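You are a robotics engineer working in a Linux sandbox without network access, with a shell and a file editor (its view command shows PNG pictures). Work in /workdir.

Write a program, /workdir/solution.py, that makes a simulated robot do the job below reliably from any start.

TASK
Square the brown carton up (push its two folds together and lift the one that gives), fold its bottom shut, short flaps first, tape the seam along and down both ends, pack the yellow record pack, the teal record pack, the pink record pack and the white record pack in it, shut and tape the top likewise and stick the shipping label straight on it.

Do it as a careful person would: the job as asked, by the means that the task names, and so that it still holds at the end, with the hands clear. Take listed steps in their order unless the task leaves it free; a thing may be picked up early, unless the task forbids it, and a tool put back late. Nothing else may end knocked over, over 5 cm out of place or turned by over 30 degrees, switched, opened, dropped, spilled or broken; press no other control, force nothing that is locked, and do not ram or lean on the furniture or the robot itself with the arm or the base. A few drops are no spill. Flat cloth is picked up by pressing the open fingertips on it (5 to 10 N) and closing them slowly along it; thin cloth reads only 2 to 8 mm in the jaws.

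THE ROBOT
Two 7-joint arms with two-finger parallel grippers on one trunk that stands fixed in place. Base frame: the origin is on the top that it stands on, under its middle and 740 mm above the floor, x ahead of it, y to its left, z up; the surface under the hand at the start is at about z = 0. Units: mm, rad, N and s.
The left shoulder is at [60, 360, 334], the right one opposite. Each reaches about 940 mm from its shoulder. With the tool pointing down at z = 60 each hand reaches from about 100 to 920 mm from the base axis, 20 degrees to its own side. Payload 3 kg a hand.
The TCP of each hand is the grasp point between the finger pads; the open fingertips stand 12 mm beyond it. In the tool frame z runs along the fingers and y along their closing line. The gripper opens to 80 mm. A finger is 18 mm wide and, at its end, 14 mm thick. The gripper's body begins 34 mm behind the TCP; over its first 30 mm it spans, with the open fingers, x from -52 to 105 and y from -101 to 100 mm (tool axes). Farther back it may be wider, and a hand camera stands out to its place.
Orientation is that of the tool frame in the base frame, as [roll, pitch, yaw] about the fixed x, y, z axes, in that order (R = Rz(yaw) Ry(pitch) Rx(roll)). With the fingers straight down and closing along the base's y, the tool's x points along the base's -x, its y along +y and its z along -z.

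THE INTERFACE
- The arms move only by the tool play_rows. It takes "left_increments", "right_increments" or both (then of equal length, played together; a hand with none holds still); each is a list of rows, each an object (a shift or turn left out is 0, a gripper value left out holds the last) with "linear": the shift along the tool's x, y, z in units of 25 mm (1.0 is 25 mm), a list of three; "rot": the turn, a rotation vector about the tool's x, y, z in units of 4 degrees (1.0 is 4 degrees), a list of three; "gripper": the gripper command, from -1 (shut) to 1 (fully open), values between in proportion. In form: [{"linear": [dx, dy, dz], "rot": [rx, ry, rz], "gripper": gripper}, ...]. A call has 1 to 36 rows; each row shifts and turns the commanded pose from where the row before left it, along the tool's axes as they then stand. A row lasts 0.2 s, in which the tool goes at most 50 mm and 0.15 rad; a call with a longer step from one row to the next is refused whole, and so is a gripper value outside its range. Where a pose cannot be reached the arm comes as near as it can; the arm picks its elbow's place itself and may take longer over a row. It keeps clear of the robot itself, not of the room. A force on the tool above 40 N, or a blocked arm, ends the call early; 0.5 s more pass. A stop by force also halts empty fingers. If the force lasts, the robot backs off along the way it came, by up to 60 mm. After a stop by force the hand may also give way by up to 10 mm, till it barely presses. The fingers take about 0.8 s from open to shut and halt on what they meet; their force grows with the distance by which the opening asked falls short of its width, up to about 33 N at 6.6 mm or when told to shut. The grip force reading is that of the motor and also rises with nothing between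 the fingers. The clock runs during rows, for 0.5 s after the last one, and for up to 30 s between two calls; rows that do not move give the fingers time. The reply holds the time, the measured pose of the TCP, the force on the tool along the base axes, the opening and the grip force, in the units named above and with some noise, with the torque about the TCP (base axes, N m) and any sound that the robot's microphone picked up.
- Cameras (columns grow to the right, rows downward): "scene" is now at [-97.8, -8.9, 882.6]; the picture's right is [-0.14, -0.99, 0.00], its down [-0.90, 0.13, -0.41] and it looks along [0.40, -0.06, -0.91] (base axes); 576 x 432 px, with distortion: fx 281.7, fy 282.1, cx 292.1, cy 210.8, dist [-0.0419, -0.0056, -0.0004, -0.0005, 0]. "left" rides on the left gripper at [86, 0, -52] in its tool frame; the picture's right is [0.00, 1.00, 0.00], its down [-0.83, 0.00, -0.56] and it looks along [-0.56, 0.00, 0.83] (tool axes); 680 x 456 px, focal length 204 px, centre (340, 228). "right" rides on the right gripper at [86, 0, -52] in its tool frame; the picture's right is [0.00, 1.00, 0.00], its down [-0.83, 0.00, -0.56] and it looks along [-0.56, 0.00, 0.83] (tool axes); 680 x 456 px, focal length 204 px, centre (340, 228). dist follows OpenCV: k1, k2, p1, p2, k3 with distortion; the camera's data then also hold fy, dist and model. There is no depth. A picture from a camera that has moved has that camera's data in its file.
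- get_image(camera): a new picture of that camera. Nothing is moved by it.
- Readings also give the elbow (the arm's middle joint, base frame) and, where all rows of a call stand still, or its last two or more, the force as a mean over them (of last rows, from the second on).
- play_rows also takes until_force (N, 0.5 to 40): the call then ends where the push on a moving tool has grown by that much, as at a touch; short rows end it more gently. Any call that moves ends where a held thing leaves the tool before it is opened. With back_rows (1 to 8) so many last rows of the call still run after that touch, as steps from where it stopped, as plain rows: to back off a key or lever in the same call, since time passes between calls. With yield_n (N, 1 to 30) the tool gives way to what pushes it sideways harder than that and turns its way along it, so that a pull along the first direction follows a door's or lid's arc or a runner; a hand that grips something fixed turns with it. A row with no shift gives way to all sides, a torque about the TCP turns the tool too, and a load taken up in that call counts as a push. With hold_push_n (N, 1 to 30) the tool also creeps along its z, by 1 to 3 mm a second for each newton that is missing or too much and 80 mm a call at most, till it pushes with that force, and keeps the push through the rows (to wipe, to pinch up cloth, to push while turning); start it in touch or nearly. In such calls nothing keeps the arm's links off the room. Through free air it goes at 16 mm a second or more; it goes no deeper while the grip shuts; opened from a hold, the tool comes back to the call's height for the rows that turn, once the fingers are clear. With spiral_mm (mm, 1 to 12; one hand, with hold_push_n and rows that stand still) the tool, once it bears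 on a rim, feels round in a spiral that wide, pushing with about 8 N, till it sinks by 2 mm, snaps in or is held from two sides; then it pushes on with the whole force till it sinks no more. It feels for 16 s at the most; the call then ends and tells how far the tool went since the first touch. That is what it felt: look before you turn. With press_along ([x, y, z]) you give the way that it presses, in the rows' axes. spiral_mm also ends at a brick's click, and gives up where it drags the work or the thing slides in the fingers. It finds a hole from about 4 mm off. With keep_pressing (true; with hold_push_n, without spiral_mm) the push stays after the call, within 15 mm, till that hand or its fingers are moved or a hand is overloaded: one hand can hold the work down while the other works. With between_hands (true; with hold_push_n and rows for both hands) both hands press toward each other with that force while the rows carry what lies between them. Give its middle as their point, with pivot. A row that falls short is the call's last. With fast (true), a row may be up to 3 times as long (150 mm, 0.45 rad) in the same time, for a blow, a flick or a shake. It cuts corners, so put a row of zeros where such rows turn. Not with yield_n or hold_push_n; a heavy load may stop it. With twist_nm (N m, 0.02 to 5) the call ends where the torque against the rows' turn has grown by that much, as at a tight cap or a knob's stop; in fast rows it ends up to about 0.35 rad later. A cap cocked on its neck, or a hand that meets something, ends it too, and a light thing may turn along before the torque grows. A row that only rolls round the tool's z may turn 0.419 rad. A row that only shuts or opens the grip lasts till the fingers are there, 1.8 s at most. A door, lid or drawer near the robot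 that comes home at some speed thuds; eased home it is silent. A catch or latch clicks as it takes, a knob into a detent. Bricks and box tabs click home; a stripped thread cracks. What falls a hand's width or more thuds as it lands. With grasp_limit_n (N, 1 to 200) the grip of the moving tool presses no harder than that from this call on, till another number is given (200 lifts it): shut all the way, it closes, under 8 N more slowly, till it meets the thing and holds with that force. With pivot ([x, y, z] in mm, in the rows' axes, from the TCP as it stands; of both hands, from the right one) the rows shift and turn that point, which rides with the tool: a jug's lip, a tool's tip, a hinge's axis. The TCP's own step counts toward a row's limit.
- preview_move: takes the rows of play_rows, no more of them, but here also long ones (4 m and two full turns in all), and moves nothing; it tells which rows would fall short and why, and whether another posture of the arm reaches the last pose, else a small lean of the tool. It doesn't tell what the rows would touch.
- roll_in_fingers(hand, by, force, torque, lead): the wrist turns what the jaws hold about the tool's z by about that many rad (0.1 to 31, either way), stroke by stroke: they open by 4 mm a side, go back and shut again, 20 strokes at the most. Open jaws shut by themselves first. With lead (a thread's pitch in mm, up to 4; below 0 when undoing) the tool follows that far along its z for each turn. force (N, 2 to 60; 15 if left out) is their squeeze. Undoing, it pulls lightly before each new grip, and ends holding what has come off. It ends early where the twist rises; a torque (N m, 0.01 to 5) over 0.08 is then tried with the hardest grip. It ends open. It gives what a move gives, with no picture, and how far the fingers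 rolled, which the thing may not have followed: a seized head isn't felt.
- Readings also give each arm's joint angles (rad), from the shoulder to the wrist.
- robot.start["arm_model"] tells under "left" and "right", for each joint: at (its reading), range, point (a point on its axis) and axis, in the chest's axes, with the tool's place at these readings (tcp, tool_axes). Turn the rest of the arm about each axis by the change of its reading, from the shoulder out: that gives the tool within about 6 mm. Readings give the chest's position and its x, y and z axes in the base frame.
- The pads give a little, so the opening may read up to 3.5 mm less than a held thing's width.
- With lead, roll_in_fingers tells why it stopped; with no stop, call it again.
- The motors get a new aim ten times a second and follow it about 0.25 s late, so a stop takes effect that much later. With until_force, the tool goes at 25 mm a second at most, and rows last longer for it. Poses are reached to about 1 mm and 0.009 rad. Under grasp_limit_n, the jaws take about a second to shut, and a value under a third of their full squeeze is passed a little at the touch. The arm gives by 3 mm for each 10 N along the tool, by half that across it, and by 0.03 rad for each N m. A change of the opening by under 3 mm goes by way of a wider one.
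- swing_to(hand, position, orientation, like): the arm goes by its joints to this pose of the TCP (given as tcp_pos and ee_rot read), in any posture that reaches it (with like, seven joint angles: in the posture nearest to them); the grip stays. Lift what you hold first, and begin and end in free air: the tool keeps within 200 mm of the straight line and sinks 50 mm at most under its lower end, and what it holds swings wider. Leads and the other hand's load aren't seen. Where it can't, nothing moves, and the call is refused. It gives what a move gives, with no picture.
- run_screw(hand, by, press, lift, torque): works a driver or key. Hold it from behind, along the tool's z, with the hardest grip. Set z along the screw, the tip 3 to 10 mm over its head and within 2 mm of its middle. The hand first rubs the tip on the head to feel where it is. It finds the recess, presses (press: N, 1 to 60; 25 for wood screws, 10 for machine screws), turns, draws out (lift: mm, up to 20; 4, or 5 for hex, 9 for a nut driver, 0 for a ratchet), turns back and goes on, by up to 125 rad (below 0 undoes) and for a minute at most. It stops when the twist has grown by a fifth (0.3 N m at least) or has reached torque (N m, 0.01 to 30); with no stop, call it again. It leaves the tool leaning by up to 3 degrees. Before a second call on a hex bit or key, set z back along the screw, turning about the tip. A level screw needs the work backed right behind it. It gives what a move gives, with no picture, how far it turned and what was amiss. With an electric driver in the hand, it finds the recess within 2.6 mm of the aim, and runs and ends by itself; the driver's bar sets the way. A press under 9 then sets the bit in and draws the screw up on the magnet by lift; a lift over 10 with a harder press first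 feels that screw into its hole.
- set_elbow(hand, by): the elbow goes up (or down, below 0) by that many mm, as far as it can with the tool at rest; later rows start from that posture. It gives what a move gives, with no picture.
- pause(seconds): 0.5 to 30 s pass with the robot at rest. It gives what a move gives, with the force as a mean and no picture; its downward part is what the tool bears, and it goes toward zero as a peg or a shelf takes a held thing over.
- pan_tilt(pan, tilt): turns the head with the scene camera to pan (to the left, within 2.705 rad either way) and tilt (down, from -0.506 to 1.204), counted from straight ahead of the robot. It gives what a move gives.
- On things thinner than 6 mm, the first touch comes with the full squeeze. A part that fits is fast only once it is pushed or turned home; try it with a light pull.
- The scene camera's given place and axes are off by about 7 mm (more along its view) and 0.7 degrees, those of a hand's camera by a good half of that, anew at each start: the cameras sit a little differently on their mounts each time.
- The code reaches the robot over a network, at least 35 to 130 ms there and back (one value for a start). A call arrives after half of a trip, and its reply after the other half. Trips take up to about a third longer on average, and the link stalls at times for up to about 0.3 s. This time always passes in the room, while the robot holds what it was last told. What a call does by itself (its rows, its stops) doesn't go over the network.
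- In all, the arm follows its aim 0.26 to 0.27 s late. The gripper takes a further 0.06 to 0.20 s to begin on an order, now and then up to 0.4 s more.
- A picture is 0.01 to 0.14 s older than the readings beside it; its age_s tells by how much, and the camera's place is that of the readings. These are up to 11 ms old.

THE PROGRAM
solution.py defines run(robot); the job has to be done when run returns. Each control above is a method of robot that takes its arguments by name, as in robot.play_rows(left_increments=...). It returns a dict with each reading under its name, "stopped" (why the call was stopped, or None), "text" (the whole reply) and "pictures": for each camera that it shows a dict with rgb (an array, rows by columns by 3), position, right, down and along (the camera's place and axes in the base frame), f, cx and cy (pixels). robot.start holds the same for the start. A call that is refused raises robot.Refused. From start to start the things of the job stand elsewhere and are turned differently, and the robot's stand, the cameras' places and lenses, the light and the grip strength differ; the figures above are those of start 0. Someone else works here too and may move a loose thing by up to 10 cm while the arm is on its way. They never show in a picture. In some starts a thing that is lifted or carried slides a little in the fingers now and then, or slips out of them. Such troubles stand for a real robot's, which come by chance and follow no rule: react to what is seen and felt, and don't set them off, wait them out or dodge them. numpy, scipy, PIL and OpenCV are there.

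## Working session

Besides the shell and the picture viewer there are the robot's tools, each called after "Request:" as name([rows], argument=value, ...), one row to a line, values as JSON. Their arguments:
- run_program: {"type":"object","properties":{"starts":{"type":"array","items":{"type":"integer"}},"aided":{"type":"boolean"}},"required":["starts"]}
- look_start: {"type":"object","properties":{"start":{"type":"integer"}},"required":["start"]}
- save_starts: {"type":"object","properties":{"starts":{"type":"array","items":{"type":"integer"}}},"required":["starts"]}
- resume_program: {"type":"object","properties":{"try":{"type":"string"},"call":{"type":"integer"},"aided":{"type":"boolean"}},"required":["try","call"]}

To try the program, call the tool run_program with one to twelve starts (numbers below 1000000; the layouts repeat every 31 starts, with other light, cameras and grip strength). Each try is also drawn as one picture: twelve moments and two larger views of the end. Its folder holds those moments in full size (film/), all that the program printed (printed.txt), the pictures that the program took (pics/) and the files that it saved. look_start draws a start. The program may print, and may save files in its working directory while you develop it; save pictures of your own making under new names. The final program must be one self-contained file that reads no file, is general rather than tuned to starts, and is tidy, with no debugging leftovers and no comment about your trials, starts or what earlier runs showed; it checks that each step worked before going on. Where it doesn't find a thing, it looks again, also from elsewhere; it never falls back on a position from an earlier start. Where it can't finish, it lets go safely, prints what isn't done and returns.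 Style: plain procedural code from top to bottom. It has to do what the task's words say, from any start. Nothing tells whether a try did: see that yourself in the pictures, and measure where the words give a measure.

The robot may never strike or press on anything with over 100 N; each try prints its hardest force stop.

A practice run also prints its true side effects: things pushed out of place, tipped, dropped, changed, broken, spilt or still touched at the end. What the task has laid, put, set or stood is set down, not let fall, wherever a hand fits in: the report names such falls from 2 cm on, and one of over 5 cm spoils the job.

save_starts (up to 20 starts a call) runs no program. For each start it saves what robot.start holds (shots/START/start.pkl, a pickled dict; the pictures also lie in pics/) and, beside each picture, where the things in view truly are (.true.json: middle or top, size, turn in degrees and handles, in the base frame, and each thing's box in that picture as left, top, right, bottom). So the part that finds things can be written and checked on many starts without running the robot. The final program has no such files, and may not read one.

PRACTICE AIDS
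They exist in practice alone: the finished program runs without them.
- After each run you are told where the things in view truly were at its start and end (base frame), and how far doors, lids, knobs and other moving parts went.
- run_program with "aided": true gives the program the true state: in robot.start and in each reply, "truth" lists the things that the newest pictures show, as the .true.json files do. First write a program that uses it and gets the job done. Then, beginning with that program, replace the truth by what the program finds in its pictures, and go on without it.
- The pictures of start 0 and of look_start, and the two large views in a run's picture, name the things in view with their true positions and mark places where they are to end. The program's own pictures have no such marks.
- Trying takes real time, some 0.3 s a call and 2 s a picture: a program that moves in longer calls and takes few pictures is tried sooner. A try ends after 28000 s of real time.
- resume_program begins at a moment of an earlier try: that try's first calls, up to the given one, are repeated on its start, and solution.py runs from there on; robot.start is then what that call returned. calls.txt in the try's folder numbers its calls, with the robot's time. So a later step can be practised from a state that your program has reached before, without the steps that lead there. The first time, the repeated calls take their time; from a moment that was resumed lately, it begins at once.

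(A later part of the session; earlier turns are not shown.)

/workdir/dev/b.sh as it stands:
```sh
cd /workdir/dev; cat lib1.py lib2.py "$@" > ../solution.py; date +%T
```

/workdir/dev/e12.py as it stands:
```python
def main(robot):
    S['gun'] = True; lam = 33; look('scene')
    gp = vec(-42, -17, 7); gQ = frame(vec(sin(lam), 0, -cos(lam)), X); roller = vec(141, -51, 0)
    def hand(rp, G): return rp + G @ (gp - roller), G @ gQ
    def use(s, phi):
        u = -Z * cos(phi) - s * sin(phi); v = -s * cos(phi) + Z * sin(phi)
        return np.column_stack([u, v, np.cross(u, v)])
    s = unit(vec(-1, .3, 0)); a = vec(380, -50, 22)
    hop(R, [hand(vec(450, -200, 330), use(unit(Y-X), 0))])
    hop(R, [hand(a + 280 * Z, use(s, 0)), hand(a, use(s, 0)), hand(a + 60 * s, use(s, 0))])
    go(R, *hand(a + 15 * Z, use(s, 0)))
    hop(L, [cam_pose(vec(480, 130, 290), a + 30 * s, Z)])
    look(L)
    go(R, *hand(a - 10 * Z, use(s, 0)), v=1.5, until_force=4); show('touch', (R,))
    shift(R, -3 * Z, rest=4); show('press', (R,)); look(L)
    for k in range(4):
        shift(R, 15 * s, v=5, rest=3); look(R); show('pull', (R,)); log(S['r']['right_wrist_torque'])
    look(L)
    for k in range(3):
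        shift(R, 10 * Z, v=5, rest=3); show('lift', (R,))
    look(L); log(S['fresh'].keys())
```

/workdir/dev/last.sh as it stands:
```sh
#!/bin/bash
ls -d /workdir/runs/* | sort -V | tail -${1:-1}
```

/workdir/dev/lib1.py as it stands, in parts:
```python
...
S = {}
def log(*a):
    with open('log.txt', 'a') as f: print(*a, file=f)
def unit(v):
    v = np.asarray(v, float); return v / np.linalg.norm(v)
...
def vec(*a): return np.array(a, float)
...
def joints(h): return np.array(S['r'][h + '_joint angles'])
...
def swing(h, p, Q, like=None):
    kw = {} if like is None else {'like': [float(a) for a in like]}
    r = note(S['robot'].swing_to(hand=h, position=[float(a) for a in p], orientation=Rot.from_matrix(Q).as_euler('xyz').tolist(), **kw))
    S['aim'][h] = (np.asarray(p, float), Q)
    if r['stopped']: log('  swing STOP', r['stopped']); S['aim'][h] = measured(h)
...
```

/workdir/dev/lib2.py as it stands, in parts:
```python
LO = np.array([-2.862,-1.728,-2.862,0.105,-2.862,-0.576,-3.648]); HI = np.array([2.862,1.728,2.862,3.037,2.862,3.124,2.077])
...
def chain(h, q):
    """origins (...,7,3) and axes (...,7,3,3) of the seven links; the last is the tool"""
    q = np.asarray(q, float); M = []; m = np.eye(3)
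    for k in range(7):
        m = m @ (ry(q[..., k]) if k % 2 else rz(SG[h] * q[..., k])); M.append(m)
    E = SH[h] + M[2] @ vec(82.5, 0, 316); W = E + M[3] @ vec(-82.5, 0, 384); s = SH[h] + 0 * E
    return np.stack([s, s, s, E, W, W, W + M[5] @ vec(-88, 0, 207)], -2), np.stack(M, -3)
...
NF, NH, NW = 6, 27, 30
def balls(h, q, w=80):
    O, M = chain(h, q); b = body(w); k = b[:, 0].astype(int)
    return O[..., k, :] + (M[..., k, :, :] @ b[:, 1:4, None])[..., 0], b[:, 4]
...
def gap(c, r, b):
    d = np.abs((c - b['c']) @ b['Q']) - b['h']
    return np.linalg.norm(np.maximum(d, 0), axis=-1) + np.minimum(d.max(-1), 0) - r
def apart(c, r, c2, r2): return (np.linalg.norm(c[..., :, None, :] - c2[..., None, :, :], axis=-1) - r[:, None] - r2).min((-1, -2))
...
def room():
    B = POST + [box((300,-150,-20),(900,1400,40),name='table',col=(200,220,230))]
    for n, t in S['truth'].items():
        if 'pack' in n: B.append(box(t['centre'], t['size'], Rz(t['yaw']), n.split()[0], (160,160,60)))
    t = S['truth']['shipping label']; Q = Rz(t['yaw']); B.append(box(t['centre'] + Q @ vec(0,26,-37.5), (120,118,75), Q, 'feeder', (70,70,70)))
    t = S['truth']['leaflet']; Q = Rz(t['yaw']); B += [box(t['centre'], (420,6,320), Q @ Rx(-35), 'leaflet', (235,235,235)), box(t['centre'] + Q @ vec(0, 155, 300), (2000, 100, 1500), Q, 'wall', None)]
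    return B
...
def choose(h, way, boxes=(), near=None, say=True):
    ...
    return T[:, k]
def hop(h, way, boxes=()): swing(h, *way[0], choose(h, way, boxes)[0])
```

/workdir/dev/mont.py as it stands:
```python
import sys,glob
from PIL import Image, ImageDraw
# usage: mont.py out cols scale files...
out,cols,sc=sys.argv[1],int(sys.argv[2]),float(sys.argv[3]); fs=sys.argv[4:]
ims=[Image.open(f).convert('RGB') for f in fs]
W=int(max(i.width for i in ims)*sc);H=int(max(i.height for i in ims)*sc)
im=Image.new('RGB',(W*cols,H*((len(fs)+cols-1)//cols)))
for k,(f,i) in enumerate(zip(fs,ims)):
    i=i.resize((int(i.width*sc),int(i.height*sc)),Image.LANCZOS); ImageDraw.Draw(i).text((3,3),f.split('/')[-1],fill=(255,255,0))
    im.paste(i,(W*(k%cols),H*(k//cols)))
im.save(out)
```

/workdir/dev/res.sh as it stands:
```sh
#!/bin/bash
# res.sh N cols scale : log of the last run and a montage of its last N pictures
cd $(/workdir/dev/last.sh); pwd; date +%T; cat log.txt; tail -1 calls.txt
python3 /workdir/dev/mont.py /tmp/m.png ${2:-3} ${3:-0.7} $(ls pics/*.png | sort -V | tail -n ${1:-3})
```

View /tmp/m.png

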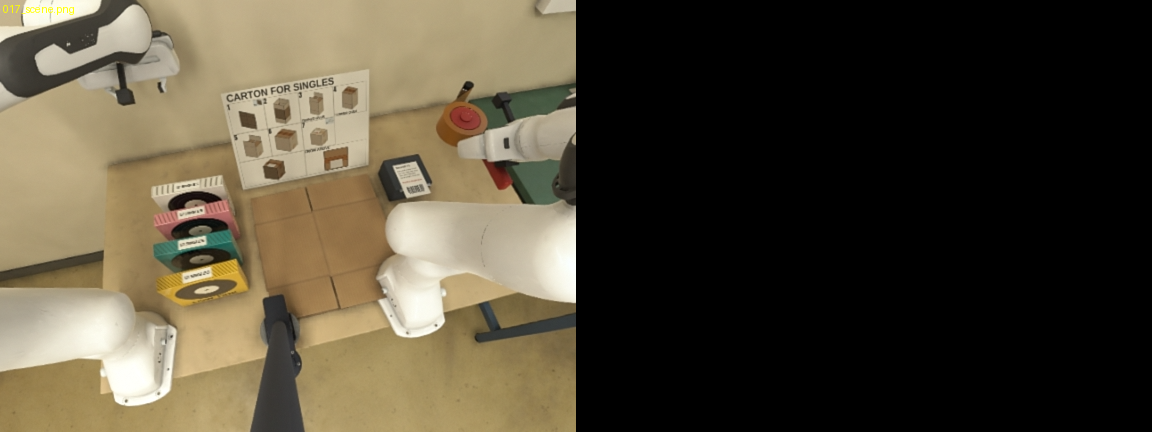

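```bash
cd /workdir/dev; python3 - <<'E'
s=open('lib2.py').read()
s=s[:s.index("def hop(")]+'''
def other(h): return L if h == R else R
def clearance(h, q, boxes):
    c, r = balls(h, q); c2, r2 = balls(other(h), joints(other(h)))
    base = c[..., -10:, :], r[-10:]; tool = c[..., :NW, :], r[:NW]; c, r = c[..., :-7, :], r[:-7]
    load = S.get('load', {}).get(h)
    if load is not None:
        O, M = chain(h, q); p = O[..., 6:, :] + load[:, :3] @ M[..., 6, :, :].swapaxes(-1, -2)
        c, r = np.concatenate([c, p], -2), np.r_[r, load[:, 3]]; tool = np.concatenate([tool[0], p], -2), np.r_[tool[1], load[:, 3]]
    return np.min([gap(c, r, b).min(-1) for b in boxes] + [apart(c, r, c2, r2), apart(*tool, *base)], 0)
def route(h, goal, boxes):
    start = joints(h); ends = clearance(h, np.array([start, goal]), boxes); rng = np.random.default_rng(0)
    def free(a, b):
        q = np.linspace(a, b, int(np.abs(b - a).max() / .06) + 2)
        need = np.minimum(30, np.minimum(ends[0] - 3 + 25 * np.linalg.norm(q - start, axis=1), ends[1] - 3 + 25 * np.linalg.norm(q - goal, axis=1)))
        return all((clearance(h, q[k::4], boxes) >= need[k::4]).all() for k in range(min(4, len(q))))
    if free(start, goal): return [start, goal]
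    via = np.clip(start + (goal - start) * rng.uniform(0, 1, (600, 1)) + rng.normal(0, 1, (600, 7)) * np.linspace(.15, 1, 600)[:, None], LO + .1, HI - .1)
    via = via[clearance(h, via, boxes) > 45]; via = via[np.argsort(np.linalg.norm(via - start, axis=1) + np.linalg.norm(via - goal, axis=1))]
    firsts, lasts = [], []
    for q in via:
        a, b = free(start, q), free(q, goal)
        if a and b: return [start, q, goal]
        for p, k in [(q, k) for k in lasts[:4] if a] + [(p, q) for p in firsts[:4] if b]:
            if free(p, k): return [start, p, k, goal]
        firsts += [q] * a; lasts += [q] * b
    raise RuntimeError('no route %s' % ends)
def legs(h, a, b):
    p = chain(h, np.linspace(a, b, 20))[0][:, 6]
    if np.linalg.norm(p - np.linspace(p[0], p[-1], 20), axis=1).max() < 160 and p[:, 2].min() > min(p[0, 2], p[-1, 2]) - 35: return [b]
    return legs(h, a, (a + b) / 2) + legs(h, (a + b) / 2, b)
def hop(h, way, boxes=(), near=None):
    goal = choose(h, way, boxes, near)[0]; path = route(h, goal, room() + list(boxes))
    qs = [q for a, b in zip(path, path[1:]) for q in legs(h, a, b)]
    for q in qs:
        O, M = chain(h, q); swing(h, O[6], M[6], q)
        if np.abs(joints(h) - q).max() > .15: log('   swing missed', np.round(joints(h) - q, 2).tolist())
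    if len(qs) > 1: log('   route', len(path), len(qs))
'''
open('lib2.py','w').write(s)
s=open('e12.py').read()
s=s.replace("    hop(R, [hand(vec(450, -200, 330), use(unit(Y-X), 0))])","    S['load'] = {R: np.array([[*gQ.T @ (vec(*p) - gp), r] for *p, r in [(141,-51,0,32), (100,-25,0,35), (36,9,0,60), (-90,-17,0,20), (-140,-17,0,20)]])}")
s=s.replace("a + 280 * Z","a + 200 * Z")
open('e12.py','w').write(s)
E
./b.sh e12.py
```

```text
13:37:41
```

Request:
resume_program(try="027_start25", call=11, aided=true)

```text
start 25: the program ran to its end; ended at 19 s after 2 calls; force stops 0; side effects: ds gun is still touched; picture: runs/029_start25/film.png
truly, at the start (base frame, mm): yellow record pack middle [139.0, 155.0, 92.0], turned -88.0 degrees; brown carton inside top [117.0, -90.0, 94.0], turned -90.0 degrees; teal record pack middle [219.0, 159.0, 92.0], turned -91.0 degrees; pink record pack middle [299.0, 155.0, 92.0], turned -90.0 degrees; white record pack middle [379.0, 159.0, 92.0], turned -92.0 degrees; shipping label middle [324.0, -470.0, 75.0], turned -90.0 degrees; leaflet middle [540.0, -180.0, 133.0], turned -90.0 degrees; brown carton back top flap middle [363.0, -270.0, 12.0], turned to 0.0 degrees (shut 90.0, open 0.0); brown carton front top flap middle [363.0, -90.0, 2.0], turned to 0.0 degrees (shut 90.0, open 0.0); brown carton left top flap middle [359.0, -75.0, 9.0], turned to 0.0 degrees (shut 90.0, open 0.0); label feeder middle [350.0, -470.0, 38.0], turned -90.0 degrees; brown carton back wall middle [214.0, -270.0, 12.0], turned to 178.0 degrees (shut 90.0, open 0.0)
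truly, at the end (base frame, mm): yellow record pack middle [139.0, 155.0, 92.0], turned -88.0 degrees; brown carton inside top [117.0, -90.0, 94.0], turned -90.0 degrees; teal record pack middle [219.0, 159.0, 92.0], turned -91.0 degrees; pink record pack middle [299.0, 155.0, 92.0], turned -90.0 degrees; white record pack middle [379.0, 159.0, 92.0], turned -92.0 degrees; shipping label middle [324.0, -470.0, 75.0], turned -90.0 degrees; red tape gun middle [311.0, -557.0, 267.0], turned -2.0 degrees; label feeder middle [350.0, -470.0, 38.0], turned -90.0 degrees; brown carton right wall middle [214.0, -285.0, 5.0], turned to 2.0 degrees (shut 90.0, open 0.0); brown carton back wall middle [214.0, -270.0, 12.0], turned to 178.0 degrees (shut 90.0, open 0.0); brown carton back top flap middle [363.0, -270.0, 12.0], turned to 0.0 degrees (shut 90.0, open 0.0)
truly, parts that move: brown carton back top flap turns from 90 (shut) to 0 (open) degrees: 0 at the start, 0 to 0 on the way, 0 at the end; brown carton front top flap turns from 90 (shut) to 0 (open) degrees: 0 at the start, 0 to 0 on the way, 0 at the end; brown carton left top flap turns from 90 (shut) to 0 (open) degrees: 0 at the start, 0 to 0 on the way, 0 at the end; brown carton back wall turns from 90 (shut) to 0 (open) degrees: 178 at the start, 178 to 178 on the way, 178 at the end; brown carton back bottom flap turns from 90 (shut) to 0 (open) degrees: 0 at the start, 0 to 0 on the way, 0 at the end; brown carton right wall turns from 90 (shut) to 0 (open) degrees: 2 at the start, 2 to 2 on the way, 2 at the end
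```

```bash
cd /workdir/dev; ./res.sh 2 2 1
```

```text
/workdir/runs/029_start25
13:38:26
   choose right lim 0.25 env 194 own 135 in 21 0.64 -0.59 -0.01 2.68 1.29 0.55 -1.65 -> 0.77 -0.22 -0.02 2.79 2.21 0.55 -2.61
tion.py", line 269, in main
    hop(R, [hand(a + 200 * Z, use(s, 0)), hand(a, use(s, 0)), hand(a + 60 * s, use(s, 0))])
    ~~~^^^^^^^^^^^^^^^^^^^^^^^^^^^^^^^^^^^^^^^^^^^^^^^^^^^^^^^^^^^^^^^^^^^^^^^^^^^^^^^^^^^^
  File "solution.py", line 257, in hop
    O, M = chain(h, q); swing(h, O[6], M[6], q)
                        ~~~~~^^^^^^^^^^^^^^^^^^
  File "solution.py", line 107, in swing
    r = note(S['robot'].swing_to(hand=h, position=[float(a) for a in p], orientation=Rot.from_matrix(Q).as_euler('xyz').tolist(), **kw))
             ~~~~~~~~~~~~~~~~~~~^^^^^^^^^^^^^^^^^^^^^^^^^^^^^^^^^^^^^^^^^^^^^^^^^^^^^^^^^^^^^^^^^^^^^^^^^^^^^^^^^^^^^^^^^^^^^^^^^^^^^^^
           ~~~~~~~~~~~~^^
Refused: it found no way there; nothing moved

12 18.3 s get_image
```

View /tmp/m.png

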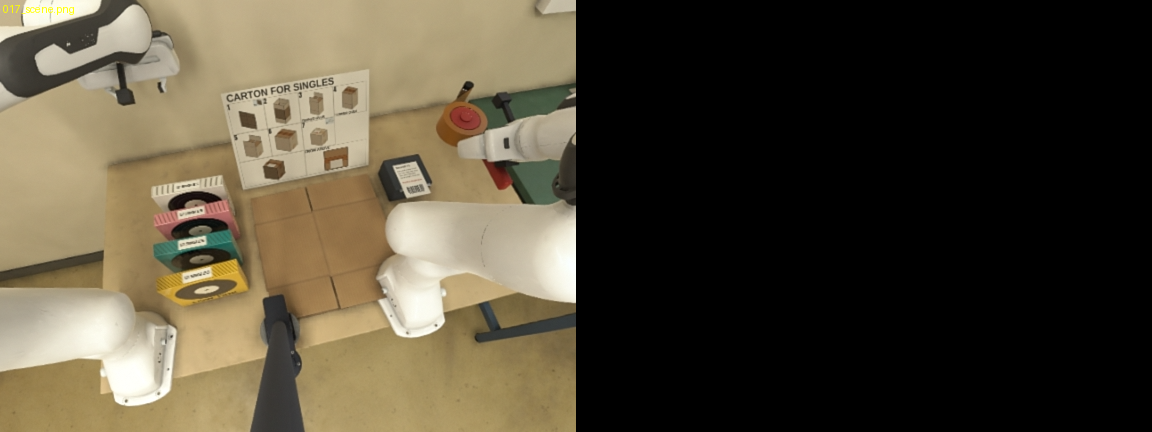

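```bash
cd /workdir/dev; python3 - <<'E'
s=open('lib2.py').read()
s=s.replace("""    for q in qs:
        O, M = chain(h, q); swing(h, O[6], M[6], q)
        if np.abs(joints(h) - q).max() > .15: log('   swing missed', np.round(joints(h) - q, 2).tolist())
""","""    for q in qs: swing_q(h, q)
""")
s=s.replace("def hop(","""def swing_q(h, q, depth=0):
    O, M = chain(h, q)
    try: swing(h, O[6], M[6], q)
    except S['robot'].Refused as e:
        log('   refused', e, np.round(q, 2).tolist())
        if depth == 3: raise RuntimeError('refused')
        swing_q(h, (joints(h) + q) / 2, depth + 1); swing_q(h, q, depth + 1)
    if np.abs(joints(h) - q).max() > .15: log('   swing missed', np.round(joints(h) - q, 2).tolist())
def hop(""")
open('lib2.py','w').write(s)
E
./b.sh e12.py
```

```text
13:38:36
```

Request:
resume_program(try="027_start25", call=11, aided=true)

```text
start 25: the program ran to its end; ended at 54 s after 29 calls; force stops 0; side effects: ds gun is still touched; picture: runs/030_start25/film.png
truly, at the start (base frame, mm): yellow record pack middle [139.0, 155.0, 92.0], turned -88.0 degrees; brown carton inside top [117.0, -90.0, 94.0], turned -90.0 degrees; teal record pack middle [219.0, 159.0, 92.0], turned -91.0 degrees; pink record pack middle [299.0, 155.0, 92.0], turned -90.0 degrees; white record pack middle [379.0, 159.0, 92.0], turned -92.0 degrees; shipping label middle [324.0, -470.0, 75.0], turned -90.0 degrees; leaflet middle [540.0, -180.0, 133.0], turned -90.0 degrees; brown carton back top flap middle [363.0, -270.0, 12.0], turned to 0.0 degrees (shut 90.0, open 0.0); brown carton front top flap middle [363.0, -90.0, 2.0], turned to 0.0 degrees (shut 90.0, open 0.0); brown carton left top flap middle [359.0, -75.0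, 9.0], turned to 0.0 degrees (shut 90.0, open 0.0); label feeder middle [350.0, -470.0, 38.0], turned -90.0 degrees; brown carton back wall middle [214.0, -270.0, 12.0], turned to 178.0 degrees (shut 90.0, open 0.0)
truly, at the end (base frame, mm): yellow record pack middle [139.0, 155.0, 92.0], turned -88.0 degrees; brown carton inside top [117.0, -90.0, 94.0], turned -90.0 degrees; teal record pack middle [219.0, 159.0, 92.0], turned -91.0 degrees; pink record pack middle [299.0, 155.0, 92.0], turned -90.0 degrees; white record pack middle [379.0, 159.0, 92.0], turned -92.0 degrees; shipping label middle [324.0, -470.0, 75.0], turned -90.0 degrees; red tape gun middle [372.0, -47.0, 189.0], turned -128.0 degrees; brown carton left top flap middle [359.0, -75.0, 9.0], turned to 0.3 degrees (shut 90.0, open 0.0); brown carton front top flap middle [363.0, -90.0, 2.0], turned to 0.0 degrees (shut 90.0, open 0.0); brown carton left wall middle [214.0, -75.0, 9.0], turned to 2.0 degrees (shut 90.0, open 0.0); leaflet middle [540.0, -180.0, 133.0], turned -90.0 degrees; brown carton back top flap middle [363.0, -270.0, 12.0], turned to 0.0 degrees (shut 90.0, open 0.0); brown carton back wall middle [214.0, -270.0, 12.0], turned to 178.0 degrees (shut 90.0, open 0.0); brown carton left bottom flap middle [69.0, -75.0, 9.0], turned to 0.0 degrees (shut 90.0, open 0.0); brown carton front bottom flap middle [65.0, -90.0, 2.0], turned to -0.0 degrees (shut 90.0, open 0.0); brown carton back bottom flap middle [65.0, -270.0, 12.0], turned to 0.0 degrees (shut 90.0, open 0.0)
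truly, parts that move: brown carton back top flap turns from 90 (shut) to 0 (open) degrees: 0 at the start, 0 to 0 on the way, 0 at the end; brown carton front top flap turns from 90 (shut) to 0 (open) degrees: 0 at the start, 0 to 0 on the way, 0 at the end; brown carton left top flap turns from 90 (shut) to 0 (open) degrees: 0 at the start, 0 to 0.4 on the way, 0.3 at the end; brown carton back wall turns from 90 (shut) to 0 (open) degrees: 178 at the start, 178 to 178 on the way, 178 at the end; brown carton back bottom flap turns from 90 (shut) to 0 (open) degrees: 0 at the start, 0 to 0 on the way, 0 at the end; brown carton left wall turns from 90 (shut) to 0 (open) degrees: 2 at the start, 2 to 2 on the way, 2 at the end; brown carton left bottom flap turns from 90 (shut) to 0 (open) degrees: 0 at the start, 0 to 0 on the way, 0 at the end; brown carton front bottom flap turns from 90 (shut) to 0 (open) degrees: 0 at the start, 0 to 0 on the way, -0 at the end
```

```bash
cd /workdir/dev; ./res.sh 2 2 1
```

```text
/workdir/runs/030_start25
13:39:53
   choose right lim 0.25 env 194 own 135 in 21 0.64 -0.59 -0.01 2.68 1.29 0.55 -1.65 -> 0.77 -0.22 -0.02 2.79 2.21 0.55 -2.61
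   refused it found no way there; nothing moved [0.17, -0.68, -0.55, 2.8, -0.24, 0.24, -1.43]
   refused it found no way there; nothing moved [-0.08, -0.58, -0.67, 2.72, -1.54, -0.17, -1.36]
   refused it found no way there; nothing moved [-0.08, -0.58, -0.67, 2.72, -1.54, -0.17, -1.36]
   route 3 2
   choose left lim 0.88 env 59 own 310 in 1 -0.12 0.41 0.31 2.16 0.94 1.49 0.58 -> -0.12 0.41 0.31 2.16 0.94 1.49 0.58
  swing STOP stopped (left hand): the arm was blocked (hand on something outside); the commanded pose is now the measured one
   route 3 2
  #11 {'the left wrist leant on something, up to 14 N': '', 'hardest press of base, trunk or arm so far': '74 N'}
#11 touch t=39 bT=0 bw=178 fB=0 fT=0 lB=0 lT=0 lw=2 gun [429 -65 163] y-136 t90
    r [410 -67 204] e[-0.4 -0.9 0. ] F[0.2 1.3 -2.3] w22
  #12 {'the left wrist leant on something, up to 7 N': '', 'hardest press of base, trunk or arm so far': '74 N'}
#12 press t=40 bT=0 bw=178 fB=0 fT=0 lB=0 lT=0 lw=2 gun [429 -65 163] y-160 t90
    r [411 -67 203] e[0.1 -0.6 2.6] F[0.5 -0.1 3.8] w22
  #14 {'the left wrist leant on something, up to 6 N': '', 'hardest press of base, trunk or arm so far': '74 N'}
#15 pull t=42 bB=0 bT=0 bw=178 fB=0 fT=0 lB=0 lT=0 lw=2 gun [415 -59 163] y177 t90
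    r [397 -62 203] e[0.5 0.7 2.4] F[0.8 0. 3.9] w22
[0.03, 0.21, -0.01]
  #16 {'hardest press of base, trunk or arm so far': '74 N'}
#17 pull t=44 bB=0 bT=0 bw=178 fB=0 fT=0 lB=0 lT=0 lw=2 gun [400 -54 163] y176 t90
    r [381 -57 203] e[-0.5 1.2 2.2] F[0.9 0. 4.3] w22
[-0.01, 0.23, -0.03]
  #18 {'hardest press of base, trunk or arm so far': '74 N'}
#19 pull t=46 bB=0 bT=0 bw=178 fB=0 fT=0 lB=0 lT=0 lw=2 gun [386 -52 163] y-155 t90
    r [367 -54 203] e[-0.4 -0.3 2.4] F[0.7 0.3 2.6] w22
[-0.01, 0.16, 0.02]
  #20 {'hardest press of base, trunk or arm so far': '74 N'}
#21 pull t=48 bB=0 bT=0 bw=178 fB=0 fT=0 lB=0 lT=0 lw=2 gun [372 -47 163] y-161 t90
    r [353 -50 203] e[0.2 -0.7 2.2] F[0.7 0. 2.8] w22
[-0.01, 0.16, 0.03]
  #23 {'hardest press of base, trunk or arm so far': '74 N'}
#23 lift t=51 bB=0 bT=0 bw=178 fB=0 fT=0 lB=0 lT=0 lw=2 gun [372 -47 169] y-129 t90
    r [353 -50 210] e[0. -0.5 -1. ] F[-0.1 -0.1 -4.2] w22
  #24 {'hardest press of base, trunk or arm so far': '74 N'}
#24 lift t=52 bB=0 bT=0 bw=178 fB=0 fT=0 lB=0 lT=0 lw=2 gun [372 -47 179] y-128 t90
    r [353 -49 219] e[0.2 -0.1 -1.1] F[0. -0. -4.1] w22
  #25 {'hardest press of base, trunk or arm so far': '74 N'}
#25 lift t=54 bB=0 bT=0 bw=178 fB=0 fT=0 lB=0 lT=0 lw=2 gun [372 -47 189] y-127 t90
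    r [353 -50 230] e[0. -0.5 -0.9] F[0.2 -0.1 -4.1] w22
dict_keys(['yellow record pack', 'brown carton inside', 'teal record pack', 'pink record pack', 'white record pack', 'shipping label', 'red tape gun', 'brown carton left top flap', 'brown carton front top flap', 'brown carton left wall', 'leaflet', 'brown carton back top flap', 'brown carton back wall', 'brown carton left bottom flap', 'brown carton front bottom flap', 'brown carton back bottom flap'])
37 54.0 s get_image
```

```bash
cd /workdir/dev; ls ../runs/030_start25/film; python3 mont.py /tmp/m.png 2 1 $(ls ../runs/030_start25/pics/*left.png | tail -1) $(ls ../runs/030_start25/film/* | tail -1)
```

```text
00_13s.png
01_18s.png
02_18s.png
03_18s.png
04_24s.png
05_30s.png
06_35s.png
07_40s.png
08_46s.png
09_46s.png
10_52s.png
11_54s.png
```

View /tmp/m.png

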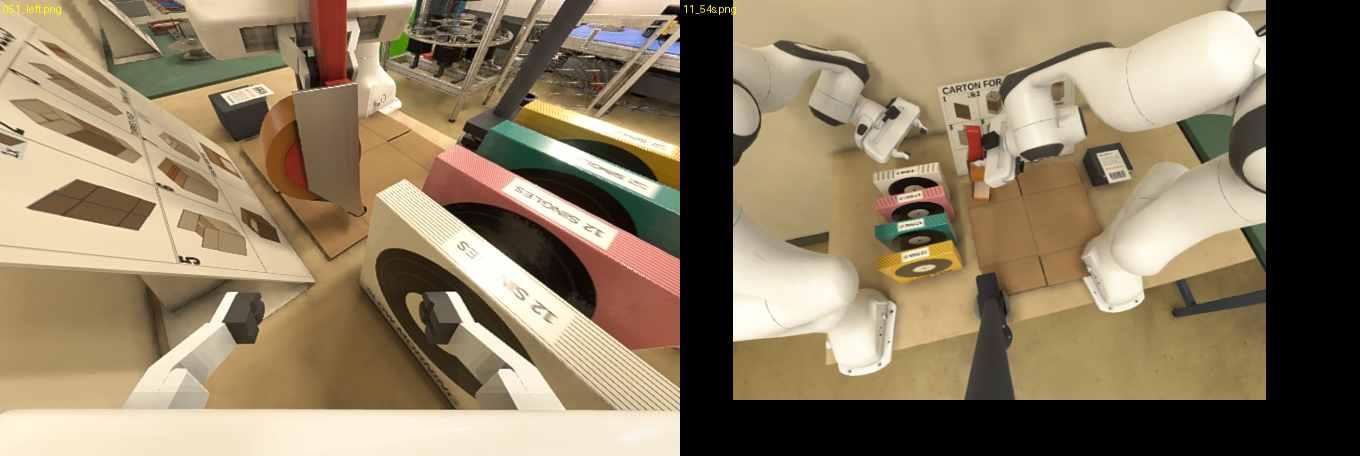

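```bash
cd /workdir; python3 - <<'E'
import cv2,numpy as np
def crop(f,x,y,r=55): 
    a=cv2.imread('runs/005_start0/pics/%s_right.png'%f); return cv2.resize(a[y-r:y+r,x-r:x+r],(440,440),interpolation=cv2.INTER_CUBIC)
ims=[crop('003',315,300),crop('006',305,215),crop('008',305,245),crop('011',395,265),crop('013',405,265),crop('022',295,240)]
im=np.vstack([np.hstack(ims[:3]),np.hstack(ims[3:])])
cv2.imwrite('/tmp/m.png',(255*(im/255.)**.6))
E
```

```text
[ WARN:0@0.160] global loadsave.cpp:1063 imwrite_ Unsupported depth image for selected encoder is fallbacked to CV_8U.
```

View /tmp/m.png

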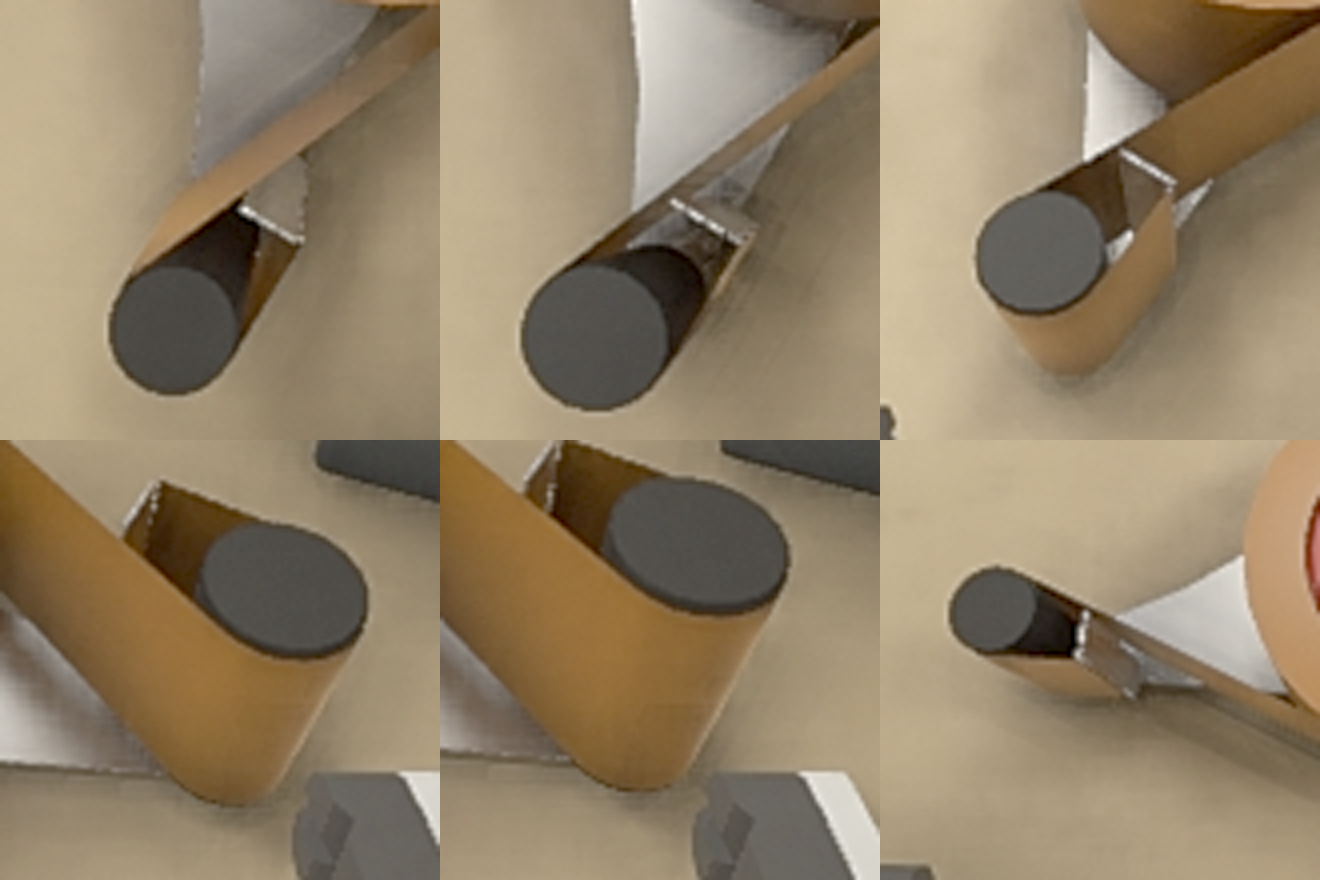

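```bash
cd /workdir; ls; ls dev; cat dev/b.sh dev/res.sh dev/last.sh
```

```text
dev
pics
runs
shots
solution.py
start0
b.sh
e1.py
e10.py
e11.py
e12.py
e2.py
e3.py
e4.py
e5.py
e6.py
e7.py
e8.py
e9.py
emu.py
kin.py
last.sh
lib0.py
lib1.py
lib2.py
model.py
mont.py
off.py
res.sh
vis.py
cd /workdir/dev; cat lib1.py lib2.py "$@" > ../solution.py; date +%T
#!/bin/bash
# res.sh N cols scale : log of the last run and a montage of its last N pictures
cd $(/workdir/dev/last.sh); pwd; date +%T; cat log.txt; tail -1 calls.txt
python3 /workdir/dev/mont.py /tmp/m.png ${2:-3} ${3:-0.7} $(ls pics/*.png | sort -V | tail -n ${1:-3})
#!/bin/bash
ls -d /workdir/runs/* | sort -V | tail -${1:-1}
```

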